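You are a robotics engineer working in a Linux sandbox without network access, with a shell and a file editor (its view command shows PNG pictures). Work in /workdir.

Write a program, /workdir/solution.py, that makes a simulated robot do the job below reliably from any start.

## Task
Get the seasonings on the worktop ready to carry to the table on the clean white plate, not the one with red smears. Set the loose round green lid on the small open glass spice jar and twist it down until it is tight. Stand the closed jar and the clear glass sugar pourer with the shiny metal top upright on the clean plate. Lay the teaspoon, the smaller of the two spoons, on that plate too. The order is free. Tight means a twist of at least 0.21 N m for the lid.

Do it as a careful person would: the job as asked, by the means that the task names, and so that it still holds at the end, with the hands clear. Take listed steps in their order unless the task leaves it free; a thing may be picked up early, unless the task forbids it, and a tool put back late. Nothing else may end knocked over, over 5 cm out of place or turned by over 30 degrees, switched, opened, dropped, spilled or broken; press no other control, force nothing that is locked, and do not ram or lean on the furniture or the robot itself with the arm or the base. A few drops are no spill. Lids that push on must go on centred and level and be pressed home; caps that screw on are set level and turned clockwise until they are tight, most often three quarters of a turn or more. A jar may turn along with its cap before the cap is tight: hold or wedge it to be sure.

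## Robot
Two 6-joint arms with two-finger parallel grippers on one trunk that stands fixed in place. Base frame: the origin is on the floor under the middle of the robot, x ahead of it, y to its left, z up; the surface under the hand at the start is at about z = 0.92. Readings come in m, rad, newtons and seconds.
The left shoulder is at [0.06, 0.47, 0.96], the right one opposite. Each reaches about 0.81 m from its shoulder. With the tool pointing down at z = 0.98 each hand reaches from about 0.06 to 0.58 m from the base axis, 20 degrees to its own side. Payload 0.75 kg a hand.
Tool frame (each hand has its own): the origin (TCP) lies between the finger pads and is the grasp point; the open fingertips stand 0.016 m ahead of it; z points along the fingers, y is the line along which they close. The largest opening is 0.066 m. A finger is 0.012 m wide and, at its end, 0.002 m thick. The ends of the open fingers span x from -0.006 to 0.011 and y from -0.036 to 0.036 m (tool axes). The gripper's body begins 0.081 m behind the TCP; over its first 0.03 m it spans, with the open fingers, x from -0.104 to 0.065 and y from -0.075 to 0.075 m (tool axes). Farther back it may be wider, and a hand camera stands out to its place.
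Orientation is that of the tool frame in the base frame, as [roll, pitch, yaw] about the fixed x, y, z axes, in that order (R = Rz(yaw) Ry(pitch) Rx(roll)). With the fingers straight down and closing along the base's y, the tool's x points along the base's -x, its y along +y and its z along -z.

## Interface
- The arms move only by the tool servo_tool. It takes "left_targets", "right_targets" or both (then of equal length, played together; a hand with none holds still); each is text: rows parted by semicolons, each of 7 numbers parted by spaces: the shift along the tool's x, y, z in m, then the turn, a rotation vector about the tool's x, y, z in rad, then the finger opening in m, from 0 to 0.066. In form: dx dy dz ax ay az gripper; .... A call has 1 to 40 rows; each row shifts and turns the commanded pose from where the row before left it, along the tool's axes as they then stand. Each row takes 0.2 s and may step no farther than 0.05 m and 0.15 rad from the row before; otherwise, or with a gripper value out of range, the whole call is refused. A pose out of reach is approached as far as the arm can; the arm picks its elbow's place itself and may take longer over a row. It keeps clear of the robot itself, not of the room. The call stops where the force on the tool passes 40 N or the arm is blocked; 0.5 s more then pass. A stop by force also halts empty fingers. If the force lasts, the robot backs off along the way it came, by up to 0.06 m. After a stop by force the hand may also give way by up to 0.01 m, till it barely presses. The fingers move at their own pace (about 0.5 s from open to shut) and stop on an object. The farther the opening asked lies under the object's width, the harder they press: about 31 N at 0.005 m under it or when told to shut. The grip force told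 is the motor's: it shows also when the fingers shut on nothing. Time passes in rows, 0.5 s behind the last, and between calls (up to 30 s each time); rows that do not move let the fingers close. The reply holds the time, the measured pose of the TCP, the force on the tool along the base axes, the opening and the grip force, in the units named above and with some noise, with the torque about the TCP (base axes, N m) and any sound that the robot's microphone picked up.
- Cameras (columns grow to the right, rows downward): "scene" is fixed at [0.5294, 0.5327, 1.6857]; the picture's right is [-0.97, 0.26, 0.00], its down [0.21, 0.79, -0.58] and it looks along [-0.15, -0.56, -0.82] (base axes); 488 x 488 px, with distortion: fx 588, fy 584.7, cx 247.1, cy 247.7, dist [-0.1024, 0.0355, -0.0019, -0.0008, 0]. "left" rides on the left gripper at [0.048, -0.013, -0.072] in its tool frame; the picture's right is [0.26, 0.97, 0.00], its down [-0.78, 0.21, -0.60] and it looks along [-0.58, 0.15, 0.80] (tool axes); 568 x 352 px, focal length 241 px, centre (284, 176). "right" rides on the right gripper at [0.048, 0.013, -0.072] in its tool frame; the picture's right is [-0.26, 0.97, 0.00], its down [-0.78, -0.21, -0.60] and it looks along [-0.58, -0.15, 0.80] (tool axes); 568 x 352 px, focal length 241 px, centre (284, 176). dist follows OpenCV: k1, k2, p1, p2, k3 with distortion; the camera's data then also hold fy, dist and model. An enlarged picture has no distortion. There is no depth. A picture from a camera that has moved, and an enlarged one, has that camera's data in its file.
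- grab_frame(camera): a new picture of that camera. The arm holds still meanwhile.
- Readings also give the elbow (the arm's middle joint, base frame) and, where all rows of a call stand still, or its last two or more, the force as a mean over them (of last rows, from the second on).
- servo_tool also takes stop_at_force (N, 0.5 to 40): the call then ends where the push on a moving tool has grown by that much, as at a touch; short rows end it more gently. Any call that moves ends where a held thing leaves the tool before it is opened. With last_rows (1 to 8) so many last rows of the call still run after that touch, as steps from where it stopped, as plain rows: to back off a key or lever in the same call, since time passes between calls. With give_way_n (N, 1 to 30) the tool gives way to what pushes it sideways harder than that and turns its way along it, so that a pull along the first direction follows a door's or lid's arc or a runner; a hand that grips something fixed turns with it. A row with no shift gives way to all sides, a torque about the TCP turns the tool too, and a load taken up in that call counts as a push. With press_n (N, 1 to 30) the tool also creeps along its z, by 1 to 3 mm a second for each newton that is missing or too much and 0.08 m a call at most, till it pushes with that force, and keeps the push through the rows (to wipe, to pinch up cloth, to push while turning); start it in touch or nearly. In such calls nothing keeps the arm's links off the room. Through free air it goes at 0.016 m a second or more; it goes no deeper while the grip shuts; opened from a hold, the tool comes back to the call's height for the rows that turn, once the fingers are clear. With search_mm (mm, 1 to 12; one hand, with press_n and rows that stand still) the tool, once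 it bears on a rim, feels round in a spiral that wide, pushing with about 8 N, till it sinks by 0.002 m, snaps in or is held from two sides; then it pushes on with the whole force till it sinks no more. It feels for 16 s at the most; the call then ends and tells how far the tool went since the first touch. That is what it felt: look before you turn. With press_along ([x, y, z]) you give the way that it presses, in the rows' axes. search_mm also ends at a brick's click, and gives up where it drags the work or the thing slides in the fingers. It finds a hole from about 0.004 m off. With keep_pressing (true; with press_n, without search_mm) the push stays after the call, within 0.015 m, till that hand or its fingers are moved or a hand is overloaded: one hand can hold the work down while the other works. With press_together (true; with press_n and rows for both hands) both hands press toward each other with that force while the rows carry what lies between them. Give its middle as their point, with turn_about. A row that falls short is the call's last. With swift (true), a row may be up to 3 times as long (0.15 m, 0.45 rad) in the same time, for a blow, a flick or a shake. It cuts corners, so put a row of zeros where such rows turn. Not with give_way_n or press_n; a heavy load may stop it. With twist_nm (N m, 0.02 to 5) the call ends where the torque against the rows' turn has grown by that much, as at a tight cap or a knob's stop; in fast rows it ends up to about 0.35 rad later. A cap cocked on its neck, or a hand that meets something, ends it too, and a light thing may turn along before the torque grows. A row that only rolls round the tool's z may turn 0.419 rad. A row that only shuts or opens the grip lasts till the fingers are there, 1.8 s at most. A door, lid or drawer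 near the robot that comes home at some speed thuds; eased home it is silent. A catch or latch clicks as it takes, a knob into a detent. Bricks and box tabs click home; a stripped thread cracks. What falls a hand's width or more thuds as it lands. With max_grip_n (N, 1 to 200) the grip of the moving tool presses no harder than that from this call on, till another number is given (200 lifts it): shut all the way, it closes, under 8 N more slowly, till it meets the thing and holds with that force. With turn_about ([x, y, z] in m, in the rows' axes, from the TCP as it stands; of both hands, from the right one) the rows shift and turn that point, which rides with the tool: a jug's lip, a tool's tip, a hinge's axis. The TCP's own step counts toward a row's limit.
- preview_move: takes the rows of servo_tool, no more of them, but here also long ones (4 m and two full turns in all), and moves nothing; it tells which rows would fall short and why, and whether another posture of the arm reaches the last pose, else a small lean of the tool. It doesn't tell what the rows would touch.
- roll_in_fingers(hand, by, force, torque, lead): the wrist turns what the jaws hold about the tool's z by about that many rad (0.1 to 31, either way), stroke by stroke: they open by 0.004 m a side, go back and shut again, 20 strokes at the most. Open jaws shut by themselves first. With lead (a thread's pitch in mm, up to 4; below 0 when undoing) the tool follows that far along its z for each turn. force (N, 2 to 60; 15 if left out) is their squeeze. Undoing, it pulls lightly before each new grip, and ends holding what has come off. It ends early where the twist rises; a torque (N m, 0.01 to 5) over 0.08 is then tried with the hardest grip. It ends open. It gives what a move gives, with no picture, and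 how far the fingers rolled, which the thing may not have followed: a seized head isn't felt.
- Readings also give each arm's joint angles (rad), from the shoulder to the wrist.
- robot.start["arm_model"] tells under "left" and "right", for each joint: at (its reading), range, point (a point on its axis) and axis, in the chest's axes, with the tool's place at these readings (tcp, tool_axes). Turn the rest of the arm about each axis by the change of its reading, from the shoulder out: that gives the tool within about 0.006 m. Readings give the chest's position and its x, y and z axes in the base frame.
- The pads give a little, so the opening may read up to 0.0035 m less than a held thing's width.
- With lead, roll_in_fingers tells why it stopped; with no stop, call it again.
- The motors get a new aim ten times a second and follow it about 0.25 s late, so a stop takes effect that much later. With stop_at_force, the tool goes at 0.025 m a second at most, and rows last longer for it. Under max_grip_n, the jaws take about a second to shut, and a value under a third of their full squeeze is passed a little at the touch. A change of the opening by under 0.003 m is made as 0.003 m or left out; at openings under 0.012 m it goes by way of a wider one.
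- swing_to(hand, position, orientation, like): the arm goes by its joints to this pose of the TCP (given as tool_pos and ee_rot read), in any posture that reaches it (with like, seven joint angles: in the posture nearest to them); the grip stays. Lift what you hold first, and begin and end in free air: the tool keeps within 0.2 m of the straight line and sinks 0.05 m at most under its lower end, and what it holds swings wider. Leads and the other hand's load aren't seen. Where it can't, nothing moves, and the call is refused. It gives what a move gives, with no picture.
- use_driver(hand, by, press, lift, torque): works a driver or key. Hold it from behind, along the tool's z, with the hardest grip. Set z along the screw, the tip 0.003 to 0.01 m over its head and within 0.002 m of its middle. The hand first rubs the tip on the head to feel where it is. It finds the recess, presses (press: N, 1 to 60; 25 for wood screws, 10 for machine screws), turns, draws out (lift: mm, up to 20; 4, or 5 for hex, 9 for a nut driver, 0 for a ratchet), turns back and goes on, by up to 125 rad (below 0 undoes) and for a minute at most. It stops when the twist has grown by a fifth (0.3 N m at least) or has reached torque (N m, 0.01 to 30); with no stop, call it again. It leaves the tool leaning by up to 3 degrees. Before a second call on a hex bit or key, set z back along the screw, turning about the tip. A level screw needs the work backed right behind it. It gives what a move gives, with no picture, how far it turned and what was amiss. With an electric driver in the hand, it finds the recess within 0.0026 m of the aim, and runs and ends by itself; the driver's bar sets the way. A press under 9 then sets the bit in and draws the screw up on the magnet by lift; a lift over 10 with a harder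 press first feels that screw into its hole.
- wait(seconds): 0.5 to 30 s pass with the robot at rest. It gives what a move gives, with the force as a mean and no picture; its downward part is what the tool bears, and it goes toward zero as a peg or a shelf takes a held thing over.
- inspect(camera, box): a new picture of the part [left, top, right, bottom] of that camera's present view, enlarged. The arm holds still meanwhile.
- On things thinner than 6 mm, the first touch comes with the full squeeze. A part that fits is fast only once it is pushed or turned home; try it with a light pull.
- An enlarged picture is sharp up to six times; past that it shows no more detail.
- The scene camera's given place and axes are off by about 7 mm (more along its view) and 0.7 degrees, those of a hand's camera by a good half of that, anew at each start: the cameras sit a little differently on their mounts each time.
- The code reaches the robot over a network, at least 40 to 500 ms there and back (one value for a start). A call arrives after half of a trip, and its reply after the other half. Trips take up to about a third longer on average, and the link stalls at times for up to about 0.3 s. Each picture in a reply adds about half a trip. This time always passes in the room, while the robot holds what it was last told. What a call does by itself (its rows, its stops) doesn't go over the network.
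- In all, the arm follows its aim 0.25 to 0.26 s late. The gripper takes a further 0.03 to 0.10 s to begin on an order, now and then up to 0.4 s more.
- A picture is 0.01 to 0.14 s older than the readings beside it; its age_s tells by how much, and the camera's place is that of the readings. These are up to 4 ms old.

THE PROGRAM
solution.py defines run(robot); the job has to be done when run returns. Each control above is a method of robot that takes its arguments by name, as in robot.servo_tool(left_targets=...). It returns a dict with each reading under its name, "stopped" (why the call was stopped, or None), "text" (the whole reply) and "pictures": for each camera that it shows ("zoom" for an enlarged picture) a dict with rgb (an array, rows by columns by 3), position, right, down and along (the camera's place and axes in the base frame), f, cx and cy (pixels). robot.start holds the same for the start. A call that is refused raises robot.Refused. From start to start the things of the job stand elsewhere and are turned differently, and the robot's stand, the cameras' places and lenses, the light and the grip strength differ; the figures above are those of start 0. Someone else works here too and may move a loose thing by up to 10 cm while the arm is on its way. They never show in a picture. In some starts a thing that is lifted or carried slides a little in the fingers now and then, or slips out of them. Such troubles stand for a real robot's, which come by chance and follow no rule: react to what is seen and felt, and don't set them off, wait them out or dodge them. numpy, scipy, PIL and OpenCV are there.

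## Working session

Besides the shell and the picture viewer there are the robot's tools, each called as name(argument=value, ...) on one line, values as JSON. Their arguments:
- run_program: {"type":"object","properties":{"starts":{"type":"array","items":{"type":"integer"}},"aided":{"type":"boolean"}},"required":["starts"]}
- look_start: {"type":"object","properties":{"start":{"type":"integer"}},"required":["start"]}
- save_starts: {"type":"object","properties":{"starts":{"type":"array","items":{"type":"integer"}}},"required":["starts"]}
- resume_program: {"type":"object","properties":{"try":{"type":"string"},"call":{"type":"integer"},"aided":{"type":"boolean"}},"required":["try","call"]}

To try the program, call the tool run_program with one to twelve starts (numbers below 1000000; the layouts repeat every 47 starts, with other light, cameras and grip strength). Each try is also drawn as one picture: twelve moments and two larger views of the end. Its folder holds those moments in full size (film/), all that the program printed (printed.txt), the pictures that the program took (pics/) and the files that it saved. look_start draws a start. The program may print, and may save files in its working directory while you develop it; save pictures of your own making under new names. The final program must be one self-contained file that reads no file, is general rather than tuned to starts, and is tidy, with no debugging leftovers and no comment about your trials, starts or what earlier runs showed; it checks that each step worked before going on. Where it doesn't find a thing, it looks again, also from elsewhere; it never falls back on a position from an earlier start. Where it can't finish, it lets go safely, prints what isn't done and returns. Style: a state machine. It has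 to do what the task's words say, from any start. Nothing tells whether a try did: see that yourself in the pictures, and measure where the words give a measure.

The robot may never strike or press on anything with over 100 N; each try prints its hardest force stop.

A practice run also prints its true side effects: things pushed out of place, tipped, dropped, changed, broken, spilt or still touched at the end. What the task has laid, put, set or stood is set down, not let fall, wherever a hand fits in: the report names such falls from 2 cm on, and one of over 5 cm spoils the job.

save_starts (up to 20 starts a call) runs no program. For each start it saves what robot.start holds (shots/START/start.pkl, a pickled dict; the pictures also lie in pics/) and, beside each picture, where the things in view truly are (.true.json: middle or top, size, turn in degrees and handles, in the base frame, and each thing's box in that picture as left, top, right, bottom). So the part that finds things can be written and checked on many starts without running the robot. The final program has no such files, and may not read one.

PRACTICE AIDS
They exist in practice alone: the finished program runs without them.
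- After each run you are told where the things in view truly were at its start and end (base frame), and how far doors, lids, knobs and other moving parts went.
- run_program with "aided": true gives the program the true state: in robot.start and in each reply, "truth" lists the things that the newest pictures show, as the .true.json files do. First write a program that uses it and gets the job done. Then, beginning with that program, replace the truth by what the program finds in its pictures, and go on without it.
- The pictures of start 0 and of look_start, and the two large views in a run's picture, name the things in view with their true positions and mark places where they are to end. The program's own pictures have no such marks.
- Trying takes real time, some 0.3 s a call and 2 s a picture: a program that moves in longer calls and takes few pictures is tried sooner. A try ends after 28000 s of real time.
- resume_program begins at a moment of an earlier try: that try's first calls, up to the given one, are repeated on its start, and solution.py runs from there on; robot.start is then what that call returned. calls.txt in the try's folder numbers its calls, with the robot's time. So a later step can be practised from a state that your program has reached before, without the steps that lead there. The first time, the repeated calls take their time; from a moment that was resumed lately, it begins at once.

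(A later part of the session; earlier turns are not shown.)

run_program(starts=[6015,6022,6030,6037,6044,6051])

```text
start 6015: the program ran to its end; ended at 448 s after 292 calls; force stops 0; side effects: none; picture: runs/051_start6015/film.png
truly, at the start (base frame, m): teaspoon middle [0.317, -0.032, 0.927], turned -8.0 degrees; side plate middle [0.371, 0.137, 0.93], turned -4.0 degrees; spice jar middle [0.451, -0.09, 0.97], turned -66.0 degrees; sugar pourer middle [0.644, -0.014, 0.987], turned 71.0 degrees; lid middle [0.43, -0.25, 0.929], turned -90.0 degrees; dishwasher tablet middle [0.547, -0.242, 0.931], turned -86.0 degrees; coffee tin lid middle [0.605, -0.145, 0.988], turned -90.0 degrees; dishwasher tablet middle [0.546, -0.283, 0.931], turned -96.0 degrees; mug middle [0.598, 0.175, 0.967], turned 155.0 degrees; ground coffee tin middle [0.605, -0.145, 0.955], turned -90.0 degrees; tumbler middle [0.555, 0.295, 0.966], turned -90.0 degrees; tablet dish middle [0.565, -0.28, 0.934], turned -90.0 degrees; dishwasher tablet middle [0.585, -0.26, 0.931], turned -82.0 degrees; dishwasher tablet middle [0.582, -0.312, 0.931], turned -102.0 degrees
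truly, at the end (base frame, m): teaspoon middle [0.329, 0.126, 0.937], turned 102.0 degrees; side plate middle [0.371, 0.137, 0.93], turned -4.0 degrees; spice jar middle [0.372, 0.177, 0.976], turned -48.0 degrees; sugar pourer middle [0.384, 0.112, 0.994], turned 64.0 degrees; lid middle [0.372, 0.177, 1.021], turned 66.0 degrees; spoon middle [0.35, 0.55, 0.929], turned -90.0 degrees
truly, parts that move: kitchen scale tare button slides from 0 (shut) to 2 (open) mm: -0 at the start, -0 to -0 on the way, -0 at the end; kettle lid turns from 0 (shut) to 82 (open) degrees: -0 at the start, -0 to -0 on the way, -0 at the end; kettle switch turns from 0 (shut) to 14 (open) degrees: 0 at the start, 0 to 0 on the way, 0 at the end; top drawer slides from 0 (shut) to 585 (open) mm: 0 at the start, 0 to 0 on the way, 0 at the end; left hot plate heat dial turns from 210 (shut) to 0 (open) degrees: 210 at the start, 210 to 210 on the way, 210 at the end; second drawer slides from 0 (shut) to 585 (open) mm: 0 at the start, 0 to 0 on the way, 0 at the end; store cupboard drawer slides from 0 (shut) to 585 (open) mm: 0 at the start, 0 to 0 on the way, 0 at the end

start 6022: the program ran to its end; ended at 535 s after 304 calls; force stops 0; side effects: none; picture: runs/051_start6022/film.png
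truly, at the start (base frame, m): teaspoon middle [0.396, -0.045, 0.927], turned 29.0 degrees; side plate middle [0.378, 0.191, 0.93], turned -176.0 degrees; spice jar middle [0.496, -0.133, 0.97], turned -101.0 degrees; sugar pourer middle [0.541, 0.03, 0.987], turned -100.0 degrees; lid middle [0.43, -0.25, 0.929], turned -90.0 degrees; dishwasher tablet middle [0.547, -0.242, 0.931], turned -86.0 degrees; coffee tin lid middle [0.605, -0.145, 0.988], turned -90.0 degrees; dishwasher tablet middle [0.546, -0.283, 0.931], turned -96.0 degrees; tumbler middle [0.555, 0.295, 0.966], turned -90.0 degrees; mug middle [0.598, 0.175, 0.967], turned 155.0 degrees; ground coffee tin middle [0.605, -0.145, 0.955], turned -90.0 degrees; tablet dish middle [0.565, -0.28, 0.934], turned -90.0 degrees; dishwasher tablet middle [0.585, -0.26, 0.931], turned -82.0 degrees; dishwasher tablet middle [0.582, -0.312, 0.931], turned -102.0 degrees
truly, at the end (base frame, m): teaspoon middle [0.333, 0.181, 0.938], turned 102.0 degrees; side plate middle [0.378, 0.191, 0.93], turned -176.0 degrees; spice jar middle [0.377, 0.226, 0.976], turned -76.0 degrees; sugar pourer middle [0.385, 0.158, 0.994], turned -101.0 degrees; lid middle [0.377, 0.226, 1.021], turned -37.0 degrees; spoon middle [0.35, 0.55, 0.929], turned -90.0 degrees
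truly, parts that move: kitchen scale tare button slides from 0 (shut) to 2 (open) mm: -0 at the start, -0 to -0 on the way, -0 at the end; kettle lid turns from 0 (shut) to 82 (open) degrees: -0 at the start, -0 to -0 on the way, -0 at the end; kettle switch turns from 0 (shut) to 14 (open) degrees: 0 at the start, 0 to 0 on the way, 0 at the end; top drawer slides from 0 (shut) to 585 (open) mm: 0 at the start, 0 to 0 on the way, 0 at the end; left hot plate heat dial turns from 210 (shut) to 0 (open) degrees: 210 at the start, 210 to 210 on the way, 210 at the end; second drawer slides from 0 (shut) to 585 (open) mm: 0 at the start, 0 to 0 on the way, 0 at the end; store cupboard drawer slides from 0 (shut) to 585 (open) mm: 0 at the start, 0 to 0 on the way, 0 at the end

start 6030: the program ran to its end; ended at 566 s after 312 calls; force stops 0; side effects: none; picture: runs/051_start6030/film.png
truly, at the start (base frame, m): teaspoon middle [0.38, -0.04, 0.927], turned -86.0 degrees; side plate middle [0.41, 0.15, 0.93], turned -90.0 degrees; spice jar middle [0.471, -0.073, 0.97], turned -8.0 degrees; sugar pourer middle [0.588, 0.019, 0.987], turned -167.0 degrees; lid middle [0.43, -0.25, 0.929], turned -90.0 degrees; coffee tin lid middle [0.605, -0.145, 0.988], turned -90.0 degrees; dishwasher tablet middle [0.547, -0.242, 0.931], turned -86.0 degrees; ground coffee tin middle [0.605, -0.145, 0.955], turned -90.0 degrees; mug middle [0.598, 0.175, 0.967], turned 155.0 degrees; tumbler middle [0.555, 0.295, 0.966], turned -90.0 degrees; dishwasher tablet middle [0.546, -0.283, 0.931], turned -96.0 degrees; tablet dish middle [0.565, -0.28, 0.934], turned -90.0 degrees; dishwasher tablet middle [0.585, -0.26, 0.931], turned -82.0 degrees;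 dishwasher tablet middle [0.582, -0.312, 0.931], turned -102.0 degrees
truly, at the end (base frame, m): teaspoon middle [0.362, 0.147, 0.938], turned 88.0 degrees; side plate middle [0.41, 0.15, 0.93], turned -90.0 degrees; spice jar middle [0.419, 0.188, 0.976], turned 1.0 degrees; sugar pourer middle [0.418, 0.123, 0.994], turned -168.0 degrees; lid middle [0.419, 0.188, 1.021], turned -31.0 degrees; spoon middle [0.35, 0.55, 0.929], turned -90.0 degrees
truly, parts that move: kitchen scale tare button slides from 0 (shut) to 2 (open) mm: -0 at the start, -0 to -0 on the way, -0 at the end; kettle lid turns from 0 (shut) to 82 (open) degrees: -0 at the start, -0 to -0 on the way, -0 at the end; kettle switch turns from 0 (shut) to 14 (open) degrees: 0 at the start, 0 to 0 on the way, 0 at the end; top drawer slides from 0 (shut) to 585 (open) mm: 0 at the start, 0 to 0 on the way, 0 at the end; left hot plate heat dial turns from 210 (shut) to 0 (open) degrees: 210 at the start, 210 to 210 on the way, 210 at the end
In stand_jar: the jar has slid in the fingers.

start 6037: the program ran to its end; ended at 527 s after 273 calls; force stops 0; side effects: none; picture: runs/051_start6037/film.png
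truly, at the start (base frame, m): teaspoon middle [0.314, -0.07, 0.927], turned -24.0 degrees; side plate middle [0.322, 0.167, 0.93], turned -2.0 degrees; spice jar middle [0.451, -0.088, 0.97], turned 45.0 degrees; sugar pourer middle [0.593, -0.029, 0.987], turned -57.0 degrees; lid middle [0.43, -0.25, 0.929], turned -90.0 degrees; coffee tin lid middle [0.605, -0.145, 0.988], turned -90.0 degrees; dishwasher tablet middle [0.547, -0.242, 0.931], turned -86.0 degrees; ground coffee tin middle [0.605, -0.145, 0.955], turned -90.0 degrees; dishwasher tablet middle [0.546, -0.283, 0.931], turned -96.0 degrees; tumbler middle [0.555, 0.295, 0.966], turned -90.0 degrees; mug middle [0.598, 0.175, 0.967], turned 155.0 degrees; tablet dish middle [0.565, -0.28, 0.934], turned -90.0 degrees; dishwasher tablet middle [0.585, -0.26, 0.931], turned -82.0 degrees; dishwasher tablet middle [0.582, -0.312, 0.931], turned -102.0 degrees
truly, at the end (base frame, m): teaspoon middle [0.279, 0.164, 0.937], turned 90.0 degrees; side plate middle [0.322, 0.167, 0.93], turned -2.0 degrees; spice jar middle [0.332, 0.2, 0.976], turned 63.0 degrees; sugar pourer middle [0.33, 0.139, 0.994], turned -30.0 degrees; lid middle [0.332, 0.2, 1.021], turned -24.0 degrees; spoon middle [0.35, 0.55, 0.929], turned -90.0 degrees
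truly, parts that move: kitchen scale tare button slides from 0 (shut) to 2 (open) mm: -0 at the start, -0 to -0 on the way, -0 at the end; kettle lid turns from 0 (shut) to 82 (open) degrees: -0 at the start, -0 to -0 on the way, -0 at the end; kettle switch turns from 0 (shut) to 14 (open) degrees: 0 at the start, 0 to 0 on the way, 0 at the end; top drawer slides from 0 (shut) to 585 (open) mm: 0 at the start, 0 to 0 on the way, 0 at the end; left hot plate heat dial turns from 210 (shut) to 0 (open) degrees: 210 at the start, 210 to 210 on the way, 210 at the end

start 6044: the program ran to its end; ended at 563 s after 355 calls; force stops 0; side effects: none; picture: runs/051_start6044/film.png
truly, at the start (base frame, m): teaspoon middle [0.406, -0.223, 0.927], turned 102.0 degrees; side plate middle [0.335, 0.121, 0.93], turned -16.0 degrees; spice jar middle [0.481, -0.213, 0.97], turned 52.0 degrees; sugar pourer middle [0.613, -0.124, 0.987], turned -153.0 degrees; lid middle [0.43, -0.35, 0.929], turned -90.0 degrees; tumbler middle [0.555, 0.195, 0.966], turned -90.0 degrees; coffee tin lid middle [0.605, -0.245, 0.988], turned -90.0 degrees; dishwasher tablet middle [0.547, -0.342, 0.931], turned -86.0 degrees; mug middle [0.598, 0.075, 0.967], turned 155.0 degrees; dishwasher tablet middle [0.546, -0.383, 0.931], turned -96.0 degrees; ground coffee tin middle [0.605, -0.245, 0.955], turned -90.0 degrees; tablet dish middle [0.565, -0.38, 0.934], turned -90.0 degrees; dishwasher tablet middle [0.585, -0.36, 0.931], turned -82.0 degrees; spoon middle [0.35, 0.45, 0.929], turned -90.0 degrees; dishwasher tablet middle [0.582, -0.412, 0.931], turned -102.0 degrees; espresso cup middle [0.605, 0.29, 0.948], turned -140.0 degrees
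truly, at the end (base frame, m): teaspoon middle [0.293, 0.113, 0.937], turned -79.0 degrees; side plate middle [0.335, 0.121, 0.93], turned -16.0 degrees; spice jar middle [0.327, 0.16, 0.976], turned 82.0 degrees; sugar pourer middle [0.355, 0.099, 0.994], turned -122.0 degrees; lid middle [0.327, 0.16, 1.021], turned -10.0 degrees; spoon middle [0.35, 0.45, 0.929], turned -90.0 degrees
truly, parts that move: kitchen scale tare button slides from 0 (shut) to 2 (open) mm: -0 at the start, -0 to -0 on the way, -0 at the end; kettle lid turns from 0 (shut) to 82 (open) degrees: -0 at the start, -0 to -0 on the way, -0 at the end; left hot plate heat dial turns from 210 (shut) to 0 (open) degrees: 210 at the start, 210 to 210 on the way, 210 at the end; kettle switch turns from 0 (shut) to 14 (open) degrees: 0 at the start, 0 to 0 on the way, 0 at the end; top drawer slides from 0 (shut) to 585 (open) mm: 0 at the start, 0 to 0 on the way, 0 at the end
In stand_jar: the jar has slid in the fingers.
In stand_jar: the jar has slid in the fingers.

start 6051: the program ran to its end; ended at 460 s after 315 calls; force stops 0; side effects: none; picture: runs/051_start6051/film.png
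truly, at the start (base frame, m): teaspoon middle [0.306, -0.053, 0.927], turned 97.0 degrees; side plate middle [0.375, 0.298, 0.93], turned 167.0 degrees; spice jar middle [0.487, -0.042, 0.97], turned -81.0 degrees; sugar pourer middle [0.432, 0.06, 0.987], turned -102.0 degrees; dish brush middle [0.55, -0.43, 0.94], turned -88.0 degrees; mug middle [0.598, 0.275, 0.967], turned 155.0 degrees; tumbler middle [0.555, 0.395, 0.966], turned -90.0 degrees; right hot plate heat dial middle [0.643, -0.52, 0.963], turned to 210.0 degrees (shut 210.0, open 0.0); lid middle [0.43, -0.15, 0.929], turned -90.0 degrees; coffee tin lid middle [0.605, -0.045, 0.988], turned -90.0 degrees; left hot plate heat dial middle [0.643, -0.29, 0.963], turned to 210.0 degrees (shut 210.0, open 0.0); dishwasher tablet middle [0.546, -0.183, 0.931], turned -96.0 degrees; ground coffee tin middle [0.605, -0.045, 0.955], turned -90.0 degrees; dishwasher tablet middle [0.582, -0.212, 0.931], turned -102.0 degrees
truly, at the end (base frame, m): teaspoon middle [0.333, 0.282, 0.938], turned 116.0 degrees; side plate middle [0.375, 0.298, 0.93], turned 167.0 degrees; spice jar middle [0.365, 0.333, 0.976], turned -32.0 degrees; sugar pourer middle [0.394, 0.274, 0.994], turned -84.0 degrees; lid middle [0.365, 0.333, 1.021], turned 46.0 degrees
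truly, parts that move: right hot plate heat dial turns from 210 (shut) to 0 (open) degrees: 210 at the start, 210 to 210 on the way, 210 at the end; left hot plate heat dial turns from 210 (shut) to 0 (open) degrees: 210 at the start, 210 to 210 on the way, 210 at the end; kettle lid turns from 0 (shut) to 82 (open) degrees: -0 at the start, -0 to -0 on the way, -0 at the end; top drawer slides from 0 (shut) to 585 (open) mm: 0 at the start, 0 to 0 on the way, 0 at the end; kitchen scale tare button slides from 0 (shut) to 2 (open) mm: -0 at the start, -0 to -0 on the way, -0 at the end; kettle switch turns from 0 (shut) to 14 (open) degrees: 0 at the start, 0 to 0 on the way, 0 at the end; store cupboard drawer slides from 0 (shut) to 585 (open) mm: 0 at the start, 0 to 0 on the way, 0 at the end
In lay_spoon: the spoon isn't in the fingers as it should be.
```

View /workdir/runs/051_start6015/film.png

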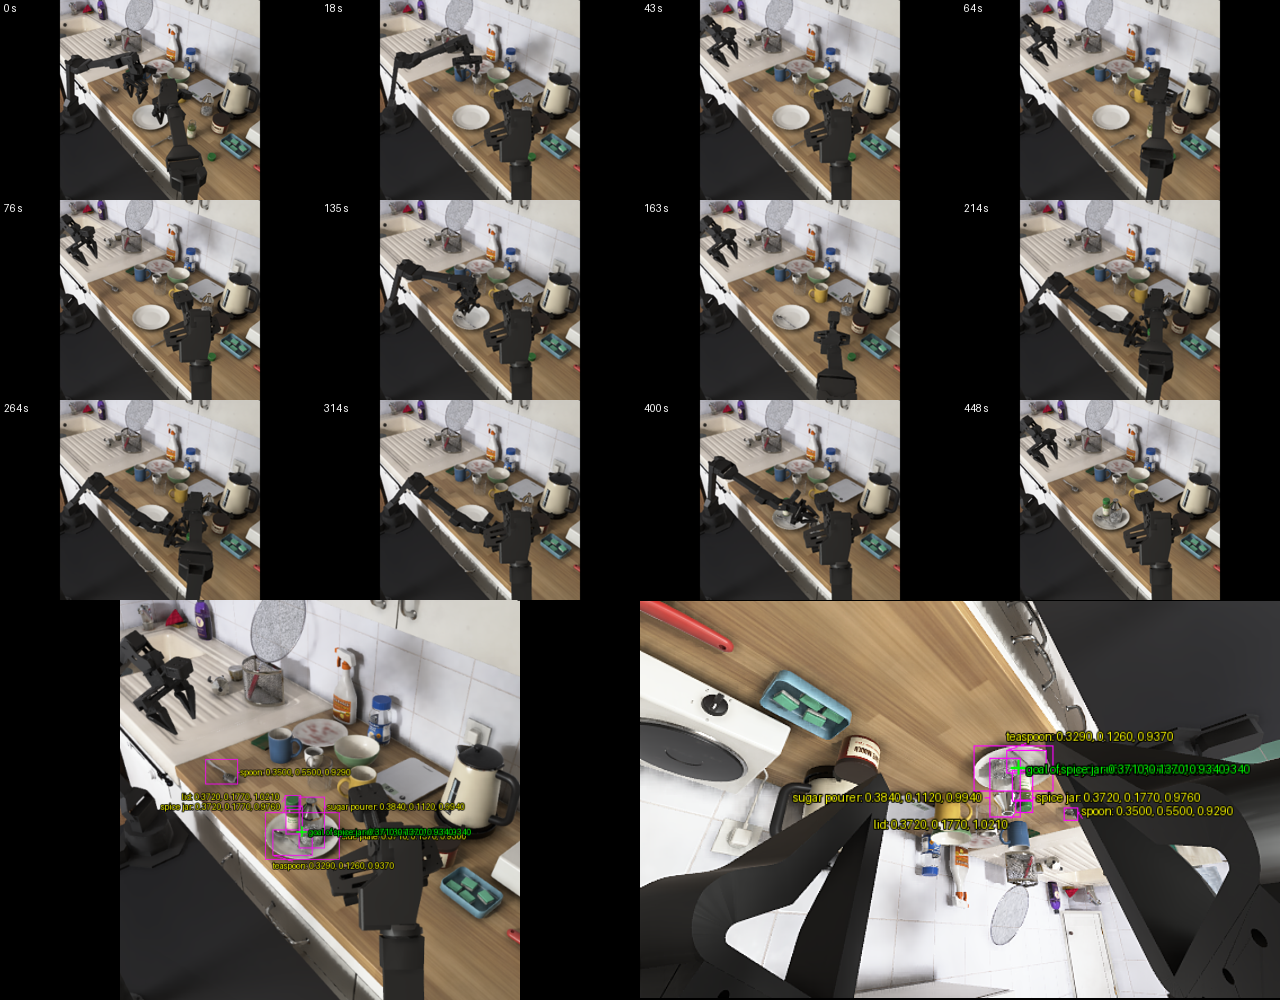

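```bash
cd /workdir; ls runs/051_start6044 runs/051_start6044/film
```

```text
runs/051_start6044:
calls.txt
film
film.png
pics
printed.txt
solution.py

runs/051_start6044/film:
00_0s.png
01_29s.png
02_51s.png
03_79s.png
04_130s.png
05_174s.png
06_206s.png
07_262s.png
08_311s.png
09_388s.png
10_460s.png
11_563s.png
```

run_program(starts=[6058,6065,6072,6079,6086,6093])

```text
start 6058: the program ran to its end; ended at 393 s after 281 calls; force stops 0; side effects: none; picture: runs/052_start6058/film.png
truly, at the start (base frame, m): teaspoon middle [0.36, -0.044, 0.927], turned 154.0 degrees; side plate middle [0.442, 0.255, 0.93], turned -93.0 degrees; spice jar middle [0.518, -0.094, 0.97], turned -93.0 degrees; sugar pourer middle [0.527, -0.001, 0.987], turned 84.0 degrees; lid middle [0.48, -0.2, 0.929], turned -90.0 degrees; tumbler middle [0.605, 0.345, 0.966], turned -90.0 degrees; dishwasher tablet middle [0.597, -0.192, 0.931], turned -86.0 degrees; mug middle [0.648, 0.225, 0.967], turned 155.0 degrees; coffee tin lid middle [0.655, -0.095, 0.988], turned -90.0 degrees; dishwasher tablet middle [0.596, -0.233, 0.931], turned -96.0 degrees; ground coffee tin middle [0.655, -0.095, 0.955], turned -90.0 degrees; tablet dish middle [0.615, -0.23, 0.934], turned -90.0 degrees; dishwasher tablet middle [0.635, -0.21, 0.931], turned -82.0 degrees; dishwasher tablet middle [0.632, -0.262, 0.931], turned -102.0 degrees
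truly, at the end (base frame, m): teaspoon middle [0.4, 0.248, 0.937], turned 102.0 degrees; side plate middle [0.442, 0.255, 0.93], turned -93.0 degrees; spice jar middle [0.446, 0.294, 0.976], turned -48.0 degrees; sugar pourer middle [0.461, 0.225, 0.994], turned 98.0 degrees; lid middle [0.446, 0.294, 1.021], turned 24.0 degrees
truly, parts that move: kitchen scale tare button slides from 0 (shut) to 2 (open) mm: -0 at the start, -0 to -0 on the way, -0 at the end; top drawer slides from 0 (shut) to 585 (open) mm: 0 at the start, 0 to 0 on the way, 0 at the end; kettle switch turns from 0 (shut) to 14 (open) degrees: 0 at the start, 0 to 0 on the way, 0 at the end; kettle lid turns from 0 (shut) to 82 (open) degrees: -0 at the start, -0 to -0 on the way, -0 at the end; left hot plate heat dial turns from 210 (shut) to 0 (open) degrees: 210 at the start, 210 to 210 on the way, 210 at the end; second drawer slides from 0 (shut) to 585 (open) mm: 0 at the start, 0 to 0 on the way, 0 at the end; store cupboard drawer slides from 0 (shut) to 585 (open) mm: 0 at the start, 0 to 0 on the way, 0 at the end

start 6065: the program ran to its end; ended at 532 s after 364 calls; force stops 0; side effects: none; picture: runs/052_start6065/film.png
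truly, at the start (base frame, m): teaspoon middle [0.348, -0.104, 0.927], turned -61.0 degrees; side plate middle [0.394, 0.251, 0.93], turned -174.0 degrees; spice jar middle [0.473, -0.087, 0.97], turned -174.0 degrees; sugar pourer middle [0.422, 0.07, 0.987], turned -93.0 degrees; lid middle [0.43, -0.15, 0.929], turned -90.0 degrees; dishwasher tablet middle [0.547, -0.142, 0.931], turned -86.0 degrees; dishwasher tablet middle [0.546, -0.183, 0.931], turned -96.0 degrees; tablet dish middle [0.565, -0.18, 0.934], turned -90.0 degrees; coffee tin lid middle [0.605, -0.045, 0.988], turned -90.0 degrees; dishwasher tablet middle [0.585, -0.16, 0.931], turned -82.0 degrees; dishwasher tablet middle [0.582, -0.212, 0.931], turned -102.0 degrees; ground coffee tin middle [0.605, -0.045, 0.955], turned -90.0 degrees; mug middle [0.598, 0.275, 0.967], turned 155.0 degrees; tumbler middle [0.555, 0.395, 0.966], turned -90.0 degrees; left hot plate heat dial middle [0.643, -0.29, 0.963], turned to 210.0 degrees (shut 210.0, open 0.0)
truly, at the end (base frame, m): teaspoon middle [0.349, 0.24, 0.938], turned 100.0 degrees; side plate middle [0.394, 0.251, 0.93], turned -174.0 degrees; spice jar middle [0.392, 0.289, 0.976], turned -103.0 degrees; sugar pourer middle [0.409, 0.224, 0.994], turned -81.0 degrees; lid middle [0.392, 0.289, 1.021], turned -100.0 degrees
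truly, parts that move: left hot plate heat dial turns from 210 (shut) to 0 (open) degrees: 210 at the start, 210 to 210 on the way, 210 at the end; kettle switch turns from 0 (shut) to 14 (open) degrees: 0 at the start, 0 to 0 on the way, 0 at the end; top drawer slides from 0 (shut) to 585 (open) mm: 0 at the start, 0 to 0 on the way, 0 at the end; kitchen scale tare button slides from 0 (shut) to 2 (open) mm: -0 at the start, -0 to -0 on the way, -0 at the end; kettle lid turns from 0 (shut) to 82 (open) degrees: -0 at the start, -0 to -0 on the way, -0 at the end; right hot plate heat dial turns from 210 (shut) to 0 (open) degrees: 210 at the start, 210 to 210 on the way, 210 at the end; store cupboard drawer slides from 0 (shut) to 585 (open) mm: 0 at the start, 0 to 0 on the way, 0 at the end; second drawer slides from 0 (shut) to 585 (open) mm: 0 at the start, 0 to 0 on the way, 0 at the end
In stand_jar: the jar has slid in the fingers.

start 6072: the program ran to its end; ended at 425 s after 284 calls; force stops 0; side effects: none; picture: runs/052_start6072/film.png
truly, at the start (base frame, m): teaspoon middle [0.306, 0.001, 0.927], turned 170.0 degrees; side plate middle [0.363, 0.243, 0.93], turned 10.0 degrees; spice jar middle [0.457, -0.106, 0.97], turned 57.0 degrees; sugar pourer middle [0.545, 0.032, 0.987], turned 107.0 degrees; lid middle [0.43, -0.2, 0.929], turned -90.0 degrees; coffee tin lid middle [0.605, -0.095, 0.988], turned -90.0 degrees; dishwasher tablet middle [0.547, -0.192, 0.931], turned -86.0 degrees; tumbler middle [0.555, 0.345, 0.966], turned -90.0 degrees; dishwasher tablet middle [0.546, -0.233, 0.931], turned -96.0 degrees; mug middle [0.598, 0.225, 0.967], turned 155.0 degrees; ground coffee tin middle [0.605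, -0.095, 0.955], turned -90.0 degrees; tablet dish middle [0.565, -0.23, 0.934], turned -90.0 degrees; dishwasher tablet middle [0.585, -0.21, 0.931], turned -82.0 degrees; dishwasher tablet middle [0.582, -0.262, 0.931], turned -102.0 degrees; kettle switch middle [0.693, -0.093, 0.958], turned to 0.0 degrees (shut 0.0, open 14.0)
truly, at the end (base frame, m): teaspoon middle [0.322, 0.237, 0.937], turned 102.0 degrees; side plate middle [0.363, 0.243, 0.93], turned 10.0 degrees; spice jar middle [0.376, 0.28, 0.976], turned 103.0 degrees; sugar pourer middle [0.379, 0.215, 0.994], turned 111.0 degrees; lid middle [0.376, 0.28, 1.021], turned -16.0 degrees
truly, parts that move: kettle switch turns from 0 (shut) to 14 (open) degrees: 0 at the start, 0 to 0 on the way, 0 at the end; kitchen scale tare button slides from 0 (shut) to 2 (open) mm: -0 at the start, -0 to -0 on the way, -0 at the end; top drawer slides from 0 (shut) to 585 (open) mm: 0 at the start, 0 to 0 on the way, 0 at the end; kettle lid turns from 0 (shut) to 82 (open) degrees: -0 at the start, -0 to -0 on the way, -0 at the end; left hot plate heat dial turns from 210 (shut) to 0 (open) degrees: 210 at the start, 210 to 210 on the way, 210 at the end; right hot plate heat dial turns from 210 (shut) to 0 (open) degrees: 210 at the start, 210 to 210 on the way, 210 at the end; store cupboard drawer slides from 0 (shut) to 585 (open) mm: 0 at the start, 0 to 0 on the way, 0 at the end

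start 6079: the program ran to its end; ended at 757 s after 577 calls; force stops 0; side effects: none; picture: runs/052_start6079/film.png
truly, at the start (base frame, m): teaspoon middle [0.333, -0.095, 0.927], turned -150.0 degrees; side plate middle [0.356, 0.262, 0.93], turned -162.0 degrees; spice jar middle [0.508, -0.14, 0.97], turned 65.0 degrees; sugar pourer middle [0.529, -0.042, 0.987], turned -168.0 degrees; lid middle [0.43, -0.25, 0.929], turned -90.0 degrees; coffee tin lid middle [0.605, -0.145, 0.988], turned -90.0 degrees; dishwasher tablet middle [0.547, -0.242, 0.931], turned -86.0 degrees; ground coffee tin middle [0.605, -0.145, 0.955], turned -90.0 degrees; dishwasher tablet middle [0.546, -0.283, 0.931], turned -96.0 degrees; tumbler middle [0.555, 0.295, 0.966], turned -90.0 degrees; mug middle [0.598, 0.175, 0.967], turned 155.0 degrees; tablet dish middle [0.565, -0.28, 0.934], turned -90.0 degrees; dishwasher tablet middle [0.585, -0.26, 0.931], turned -82.0 degrees; dishwasher tablet middle [0.582, -0.312, 0.931], turned -102.0 degrees
truly, at the end (base frame, m): teaspoon middle [0.318, 0.252, 0.936], turned 100.0 degrees; side plate middle [0.356, 0.262, 0.93], turned -162.0 degrees; spice jar middle [0.369, 0.297, 0.976], turned 106.0 degrees; sugar pourer middle [0.372, 0.235, 0.994], turned -163.0 degrees; lid middle [0.369, 0.297, 1.021], turned -42.0 degrees; spoon middle [0.35, 0.55, 0.929], turned -90.0 degrees
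truly, parts that move: kitchen scale tare button slides from 0 (shut) to 2 (open) mm: -0 at the start, -0 to -0 on the way, -0 at the end; kettle lid turns from 0 (shut) to 82 (open) degrees: -0 at the start, -0 to -0 on the way, -0 at the end; kettle switch turns from 0 (shut) to 14 (open) degrees: 0 at the start, 0 to 0 on the way, 0 at the end; top drawer slides from 0 (shut) to 585 (open) mm: 0 at the start, 0 to 0 on the way, 0 at the end; left hot plate heat dial turns from 210 (shut) to 0 (open) degrees: 210 at the start, 210 to 210 on the way, 210 at the end
In lay_spoon: the spoon isn't in the fingers as it should be.
In ready_jar: there is no way to set the jar down.
In ready_jar: there is no way to set the jar down.
In ready_jar: there is no way to set the jar down.
In stand_pourer: the left arm was stopped: stopped in row 25 (left hand): the held thing left the tool; the commanded pose is now the measured one.

start 6086: the program ran to its end; ended at 514 s after 310 calls; force stops 0; side effects: none; picture: runs/052_start6086/film.png
truly, at the start (base frame, m): teaspoon middle [0.33, -0.152, 0.927], turned -103.0 degrees; side plate middle [0.349, 0.197, 0.93], turned 43.0 degrees; spice jar middle [0.515, -0.154, 0.97], turned 143.0 degrees; sugar pourer middle [0.503, -0.006, 0.987], turned -150.0 degrees; lid middle [0.43, -0.25, 0.929], turned -90.0 degrees; coffee tin lid middle [0.605, -0.145, 0.988], turned -90.0 degrees; dishwasher tablet middle [0.547, -0.242, 0.931], turned -86.0 degrees; dishwasher tablet middle [0.546, -0.283, 0.931], turned -96.0 degrees; ground coffee tin middle [0.605, -0.145, 0.955], turned -90.0 degrees; mug middle [0.598, 0.175, 0.967], turned 155.0 degrees; tumbler middle [0.555, 0.295, 0.966],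 turned -90.0 degrees; tablet dish middle [0.565, -0.28, 0.934], turned -90.0 degrees; dishwasher tablet middle [0.585, -0.26, 0.931], turned -82.0 degrees; dishwasher tablet middle [0.582, -0.312, 0.931], turned -102.0 degrees
truly, at the end (base frame, m): teaspoon middle [0.305, 0.191, 0.937], turned 101.0 degrees; side plate middle [0.349, 0.197, 0.93], turned 43.0 degrees; spice jar middle [0.348, 0.237, 0.976], turned -152.0 degrees; sugar pourer middle [0.362, 0.173, 0.994], turned -148.0 degrees; lid middle [0.348, 0.237, 1.021], turned -20.0 degrees; spoon middle [0.35, 0.55, 0.929], turned -90.0 degrees
truly, parts that move: kitchen scale tare button slides from 0 (shut) to 2 (open) mm: -0 at the start, -0 to -0 on the way, -0 at the end; kettle lid turns from 0 (shut) to 82 (open) degrees: -0 at the start, -0 to -0 on the way, -0 at the end; kettle switch turns from 0 (shut) to 14 (open) degrees: 0 at the start, 0 to 0 on the way, 0 at the end; top drawer slides from 0 (shut) to 585 (open) mm: 0 at the start, 0 to 0 on the way, 0 at the end; left hot plate heat dial turns from 210 (shut) to 0 (open) degrees: 210 at the start, 210 to 210 on the way, 210 at the end

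start 6093: the program ran to its end; ended at 441 s after 311 calls; force stops 0; side effects: none; picture: runs/052_start6093/film.png
truly, at the start (base frame, m): teaspoon middle [0.335, -0.159, 0.927], turned 125.0 degrees; side plate middle [0.338, 0.2, 0.93], turned -110.0 degrees; spice jar middle [0.525, -0.173, 0.97], turned -95.0 degrees; sugar pourer middle [0.464, -0.015, 0.987], turned 119.0 degrees; lid middle [0.43, -0.25, 0.929], turned -90.0 degrees; coffee tin lid middle [0.605, -0.145, 0.988], turned -90.0 degrees; dishwasher tablet middle [0.547, -0.242, 0.931], turned -86.0 degrees; mug middle [0.598, 0.175, 0.967], turned 155.0 degrees; dishwasher tablet middle [0.546, -0.283, 0.931], turned -96.0 degrees; tumbler middle [0.555, 0.295, 0.966], turned -90.0 degrees; ground coffee tin middle [0.605, -0.145, 0.955], turned -90.0 degrees; tablet dish middle [0.565, -0.28, 0.934], turned -90.0 degrees; dishwasher tablet middle [0.585, -0.26, 0.931], turned -82.0 degrees; dishwasher tablet middle [0.582, -0.312, 0.931], turned -102.0 degrees
truly, at the end (base frame, m): teaspoon middle [0.296, 0.195, 0.937], turned 103.0 degrees; side plate middle [0.338, 0.2, 0.93], turned -110.0 degrees; spice jar middle [0.338, 0.236, 0.976], turned -20.0 degrees; sugar pourer middle [0.354, 0.171, 0.994], turned 124.0 degrees; lid middle [0.338, 0.236, 1.021], turned -53.0 degrees; spoon middle [0.35, 0.55, 0.929], turned -90.0 degrees
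truly, parts that move: kitchen scale tare button slides from 0 (shut) to 2 (open) mm: -0 at the start, -0 to -0 on the way, -0 at the end; kettle lid turns from 0 (shut) to 82 (open) degrees: -0 at the start, -0 to -0 on the way, -0 at the end; kettle switch turns from 0 (shut) to 14 (open) degrees: 0 at the start, 0 to 0 on the way, 0 at the end; top drawer slides from 0 (shut) to 585 (open) mm: 0 at the start, 0 to 0 on the way, 0 at the end; left hot plate heat dial turns from 210 (shut) to 0 (open) degrees: 210 at the start, 210 to 210 on the way, 210 at the end; store cupboard drawer slides from 0 (shut) to 585 (open) mm: 0 at the start, 0 to 0 on the way, 0 at the end
```

```bash
cd /workdir; cat tools/mont.py; ls runs/052_start6079/pics | wc -l; ls runs/052_start6079/pics | head; awk '{print substr($0,1,150)}' runs/052_start6079/calls.txt | sed -n 85,140p
```

```text
import sys,cv2,numpy as np
def mont(imgs,cols,out,labels=None):
    h=max(i.shape[0] for i in imgs); w=max(i.shape[1] for i in imgs)
    rows=(len(imgs)+cols-1)//cols
    M=np.zeros((rows*h,cols*w,3),np.uint8)
    for k,i in enumerate(imgs):
        i=i.copy()
        if i.ndim==2: i=cv2.cvtColor(i,cv2.COLOR_GRAY2BGR)
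        if labels: 
            cv2.putText(i,str(labels[k]),(4,18),0,0.6,(0,0,0),3);cv2.putText(i,str(labels[k]),(4,18),0,0.6,(0,255,255),1)
        M[k//cols*h:k//cols*h+i.shape[0],k%cols*w:k%cols*w+i.shape[1]]=i
    cv2.imwrite(out,M)
if __name__=='__main__':
    out=sys.argv[1]; cols=int(sys.argv[2]); fs=sys.argv[3:]
    mont([cv2.imread(f) for f in fs],cols,out,[f[-28:] for f in fs])
650
000_left.json
000_left.png
000_right.json
000_right.png
000_scene.json
000_scene.png
008_left.json
008_left.png
010_left.json
010_left.png
85 147.3 s inspect
86 147.6 s grab_frame
87 150.7 s servo_tool
88 152.0 s servo_tool
89 158.9 s servo_tool
90 159.2 s inspect
91 159.5 s inspect
92 159.8 s grab_frame
93 161.9 s servo_tool
94 164.0 s servo_tool
95 165.4 s servo_tool
96 167.9 s servo_tool
97 170.0 s servo_tool
98 173.9 s servo_tool
99 174.1 s inspect
100 174.3 s inspect
101 174.6 s inspect
102 179.7 s servo_tool
103 179.8 s inspect
104 180.1 s inspect
105 180.4 s grab_frame
106 182.7 s servo_tool
107 182.8 s inspect
108 183.1 s inspect
109 183.4 s grab_frame
110 186.7 s servo_tool
111 187.8 s servo_tool
112 188.9 s servo_tool
113 190.0 s servo_tool
114 191.3 s servo_tool
115 199.9 s servo_tool
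116 202.4 s servo_tool
117 202.7 s inspect
118 202.9 s inspect
119 203.2 s grab_frame
120 205.1 s servo_tool
121 207.2 s servo_tool
122 208.5 s servo_tool
123 211.0 s servo_tool
124 213.1 s servo_tool
125 221.7 s servo_tool
126 221.8 s inspect
127 222.1 s inspect
128 222.4 s inspect
129 228.5 s servo_tool
130 228.7 s inspect
131 229.0 s inspect
132 229.3 s grab_frame
133 231.7 s servo_tool
134 231.8 s inspect
135 232.1 s inspect
136 232.4 s grab_frame
137 235.8 s servo_tool
138 236.9 s servo_tool
139 238.0 s servo_tool
140 239.8 s servo_tool
```

View /workdir/runs/052_start6079/film.png

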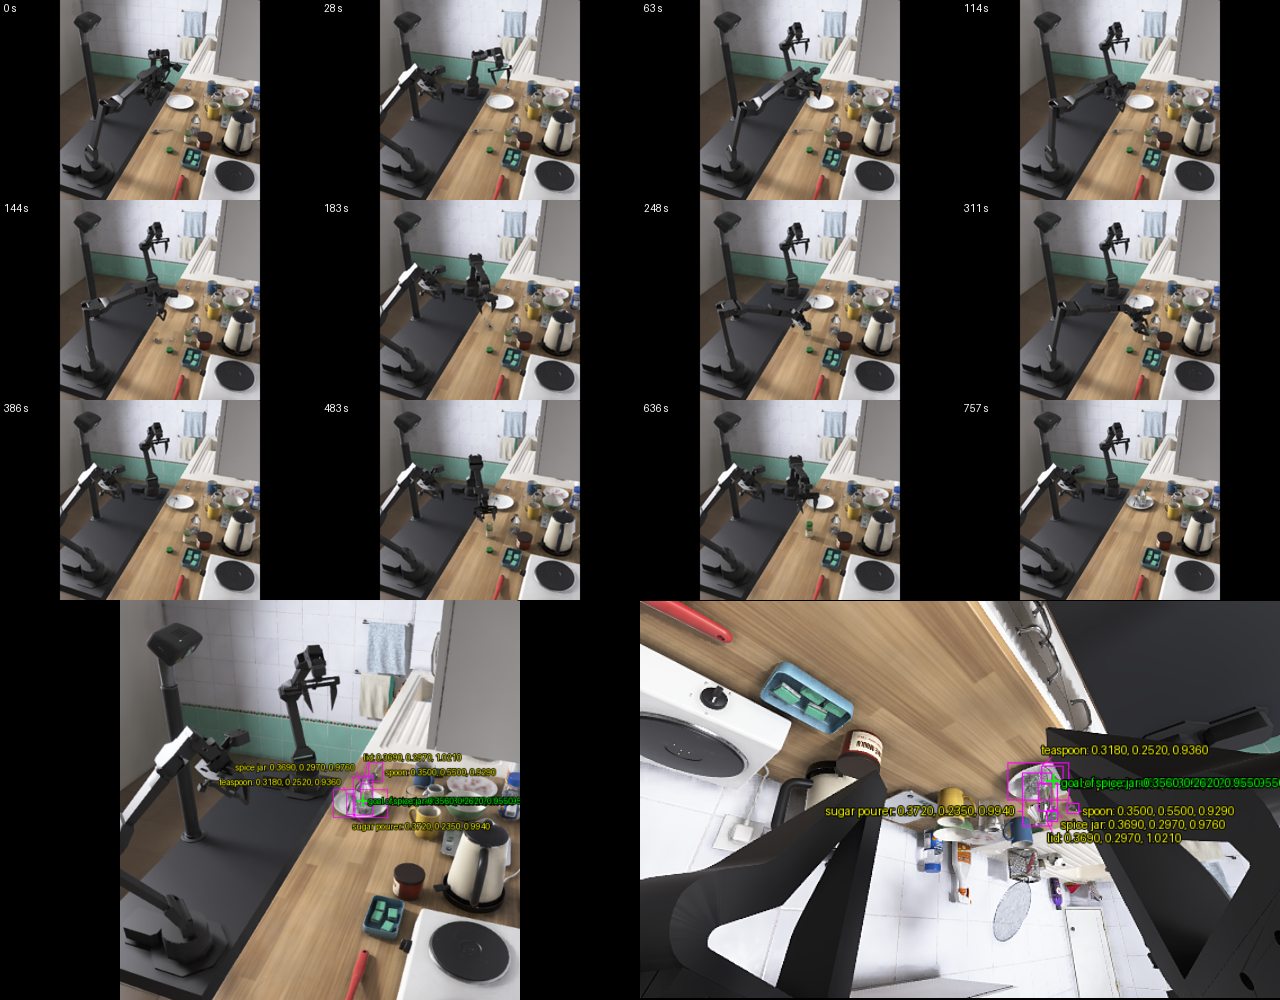

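```bash
cd /workdir && awk '{printf "%s:%s:%s ", $1,$2,substr($4,1,4)}' runs/052_start6079/calls.txt | fold -w 220 | sed -n 10,26p; cat tools/replay_review.py; cat tools/build.py
```

```text
4:insp 144:244.7:grab 145:245.0:insp 146:245.3:insp 147:245.6:grab 148:247.2:serv 149:247.4:insp 150:247.8:insp 151:248.1:grab 152:248.4:insp 153:248.7:insp 154:248.9:grab 155:250.6:serv 156:250.8:insp 157:251.1:insp 158
:251.4:grab 159:251.7:insp 160:252.0:insp 161:252.3:grab 162:256.8:serv 163:258.1:serv 164:260.0:serv 165:261.3:serv 166:263.8:serv 167:264.9:serv 168:267.4:serv 169:268.6:serv 170:272.9:serv 171:273.1:insp 172:273.4:ins
p 173:273.7:insp 174:274.1:insp 175:274.4:insp 176:274.7:insp 177:275.0:insp 178:275.3:insp 179:275.6:insp 180:276.0:insp 181:276.2:insp 182:276.5:insp 183:276.9:insp 184:277.2:insp 185:277.5:insp 186:277.9:insp 187:278.
1:insp 188:278.4:insp 189:284.4:serv 190:284.6:insp 191:284.9:insp 192:285.2:grab 193:287.3:serv 194:287.5:insp 195:287.8:insp 196:288.1:grab 197:291.2:serv 198:292.3:serv 199:294.1:serv 200:298.3:serv 201:298.4:insp 202
:298.7:insp 203:299.0:grab 204:299.3:insp 205:299.6:insp 206:299.9:grab 207:301.6:serv 208:301.8:insp 209:302.0:insp 210:302.3:grab 211:302.6:insp 212:302.9:insp 213:303.2:grab 214:305.0:serv 215:305.2:insp 216:305.5:ins
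p 217:305.8:grab 218:306.1:insp 219:306.4:insp 220:306.7:grab 221:310.9:serv 222:312.2:serv 223:314.4:serv 224:315.7:serv 225:318.1:serv 226:319.2:serv 227:321.7:serv 228:323.0:serv 229:327.3:serv 230:327.5:insp 231:327.
8:insp 232:328.1:insp 233:328.4:insp 234:328.7:insp 235:329.0:insp 236:329.3:insp 237:329.6:insp 238:329.9:insp 239:330.3:insp 240:330.6:insp 241:330.9:insp 242:331.3:insp 243:331.6:insp 244:331.9:insp 245:332.2:insp 246
:332.5:insp 247:332.8:insp 248:338.7:serv 249:338.9:insp 250:339.1:insp 251:339.4:grab 252:341.5:serv 253:341.7:insp 254:342.0:insp 255:342.3:grab 256:345.3:serv 257:346.5:serv 258:347.6:serv 259:349.6:serv 260:353.7:ser
v 261:353.9:insp 262:354.2:insp 263:354.5:grab 264:354.8:insp 265:355.1:insp 266:355.4:grab 267:357.0:serv 268:357.2:insp 269:357.5:insp 270:357.8:grab 271:358.1:insp 272:358.4:insp 273:358.7:grab 274:360.4:serv 275:360.
6:insp 276:360.9:insp 277:361.1:grab 278:361.4:insp 279:361.7:insp 280:362.0:grab 281:366.2:serv 282:367.5:serv 283:369.4:serv 284:370.7:serv 285:373.3:serv 286:374.4:serv 287:376.9:serv 288:378.2:serv 289:382.3:serv 290
:382.4:insp 291:382.7:insp 292:383.0:insp 293:383.4:insp 294:383.7:insp 295:384.0:insp 296:384.4:insp 297:384.7:insp 298:385.0:insp 299:385.5:insp 300:385.8:insp 301:386.0:insp 302:386.4:insp 303:386.7:insp 304:387.0:ins
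p 305:387.4:insp 306:387.7:insp 307:387.9:insp 308:393.8:serv 309:394.0:insp 310:394.2:insp 311:394.5:grab 312:396.6:serv 313:396.9:insp 314:397.2:insp 315:397.5:grab 316:400.5:serv 317:401.6:serv 318:403.4:serv 319:407.
3:serv 320:407.5:insp 321:407.8:insp 322:408.1:grab 323:408.5:insp 324:408.7:insp 325:409.0:grab 326:411.0:serv 327:411.1:insp 328:411.5:insp 329:411.8:grab 330:412.1:insp 331:412.4:insp 332:412.7:grab 333:414.1:serv 334
:416.0:serv 335:417.3:serv 336:419.8:serv 337:421.4:serv 338:425.3:serv 339:425.5:insp 340:425.8:insp 341:426.1:insp 342:426.7:insp 343:427.0:insp 344:427.2:insp 345:434.1:serv 346:434.3:insp 347:434.6:insp 348:434.8:gra
b 349:441.6:serv 350:441.8:insp 351:442.1:insp 352:442.3:insp 353:449.2:serv 354:449.3:insp 355:449.6:insp 356:449.9:grab 357:456.6:serv 358:456.8:insp 359:457.1:insp 360:457.4:insp 361:464.2:serv 362:464.4:insp 363:464.
7:insp 364:465.0:grab 365:471.7:serv 366:471.8:insp 367:472.1:insp 368:472.4:insp 369:479.3:serv 370:479.4:insp 371:479.7:insp 372:480.0:grab 373:483.2:serv 374:483.3:insp 375:483.6:insp 376:484.0:grab 377:487.0:serv 378
:488.1:serv 379:489.3:serv 380:490.4:serv 381:492.2:serv 382:496.2:serv 383:496.4:insp 384:496.7:grab 385:499.1:serv 386:499.3:insp 387:499.6:grab 388:502.6:serv 389:503.7:serv 390:504.8:serv 391:506.1:serv 392:512.8:ser
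"""re-runs every review of runs with the present code; prints alarms with the true shift"""
exec(open('/workdir/tools/lib.py').read())
from multiprocessing import Pool
def one(d):
    off=frame_offset(d); M=marks(d); o=[]; held=None; done=set(); state=None; plan=None; n=0
    for m in M:
        if m['name']=='state': state=m['state']
        if m['name']=='plan' and m['arm']: plan=m
        if m['name']=='carried': held=plan
        if m['name'] in('placed','state'): held=None
        if m['name']!='review' or m['call'] in done: continue
        c=m['call']; done.add(c); W=list(run_views(d,c-2,c).values()); n+=1
        if len(W)==3 and W[0].side!='scene': W=W[1:]
        j=Worker.__new__(Worker); j.scene=Scene(); j.scene.places=dict(m['places']); j.scene.capped='lid' not in m['places']; j.doubts={}; j.false_alarms=collections.Counter()
        j.held=held and NS(name=held['thing'],arm=NS(tool=m['tools'][held['arm']=='right']),grasp=held['grasp'])
        j.watch=lambda *a: W[:-1]; j.look=lambda *a: W[-1]; S={}
        j.trace=lambda w,**k: S.setdefault(k['thing'],{}).update(k)
        j.review(None,None,'jar' if state=='take_lid' else None)
        for k,p in m['places'].items():
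            t=m['truth'].get(NAMES[k])
            if not t: continue
            tp=np.array(t['centre'][:2])+off[:2]; e0=np.linalg.norm(p[:2]-tp)*1e3; e1=np.linalg.norm(j.scene.places[k][:2]-tp)*1e3
            if k in j.doubts: o.append('%s%s@%d %.2f>%.2f seen%.1f e%.0f>%.0f'%('FALSE ' if e0<7 else '',k[:3]+'*'*bool(j.scene.rest(k,p[None])[0][0]),c,S[k]['score'],S[k].get('new',0),S[k]['seen'],e0,e1))
            elif e0>15: o.append('missed %s@%d e%.0f'%(k[:3],c,e0))
    return d[5:]+' (%d) '%n+' | '.join(o[:7])
with Pool(2) as p:
    for r in p.imap(one,sys.argv[1:]): print(r,flush=True)
import sys,glob,re
s=''.join(open(f).read() for f in sorted(glob.glob('/workdir/src/*.py')))
if len(sys.argv)>1:
    s+=open('/workdir/exp/rec.py').read()+''.join(open(f'/workdir/exp/{a}.py').read() for a in sys.argv[1:])+'\nrun = recorded(run)\n'
else:
    s=re.sub(r'(?m)^ *self\.trace\(.*\n','',s).replace('    def trace(self, *a, **k):\n        pass\n\n','').rstrip()+'\n'
    assert 'trace' not in s and 'truth' not in s
compile(s,'solution.py','exec'); open('/workdir/solution.py','w').write(s); print(len(s.split('\n')),'lines')
```

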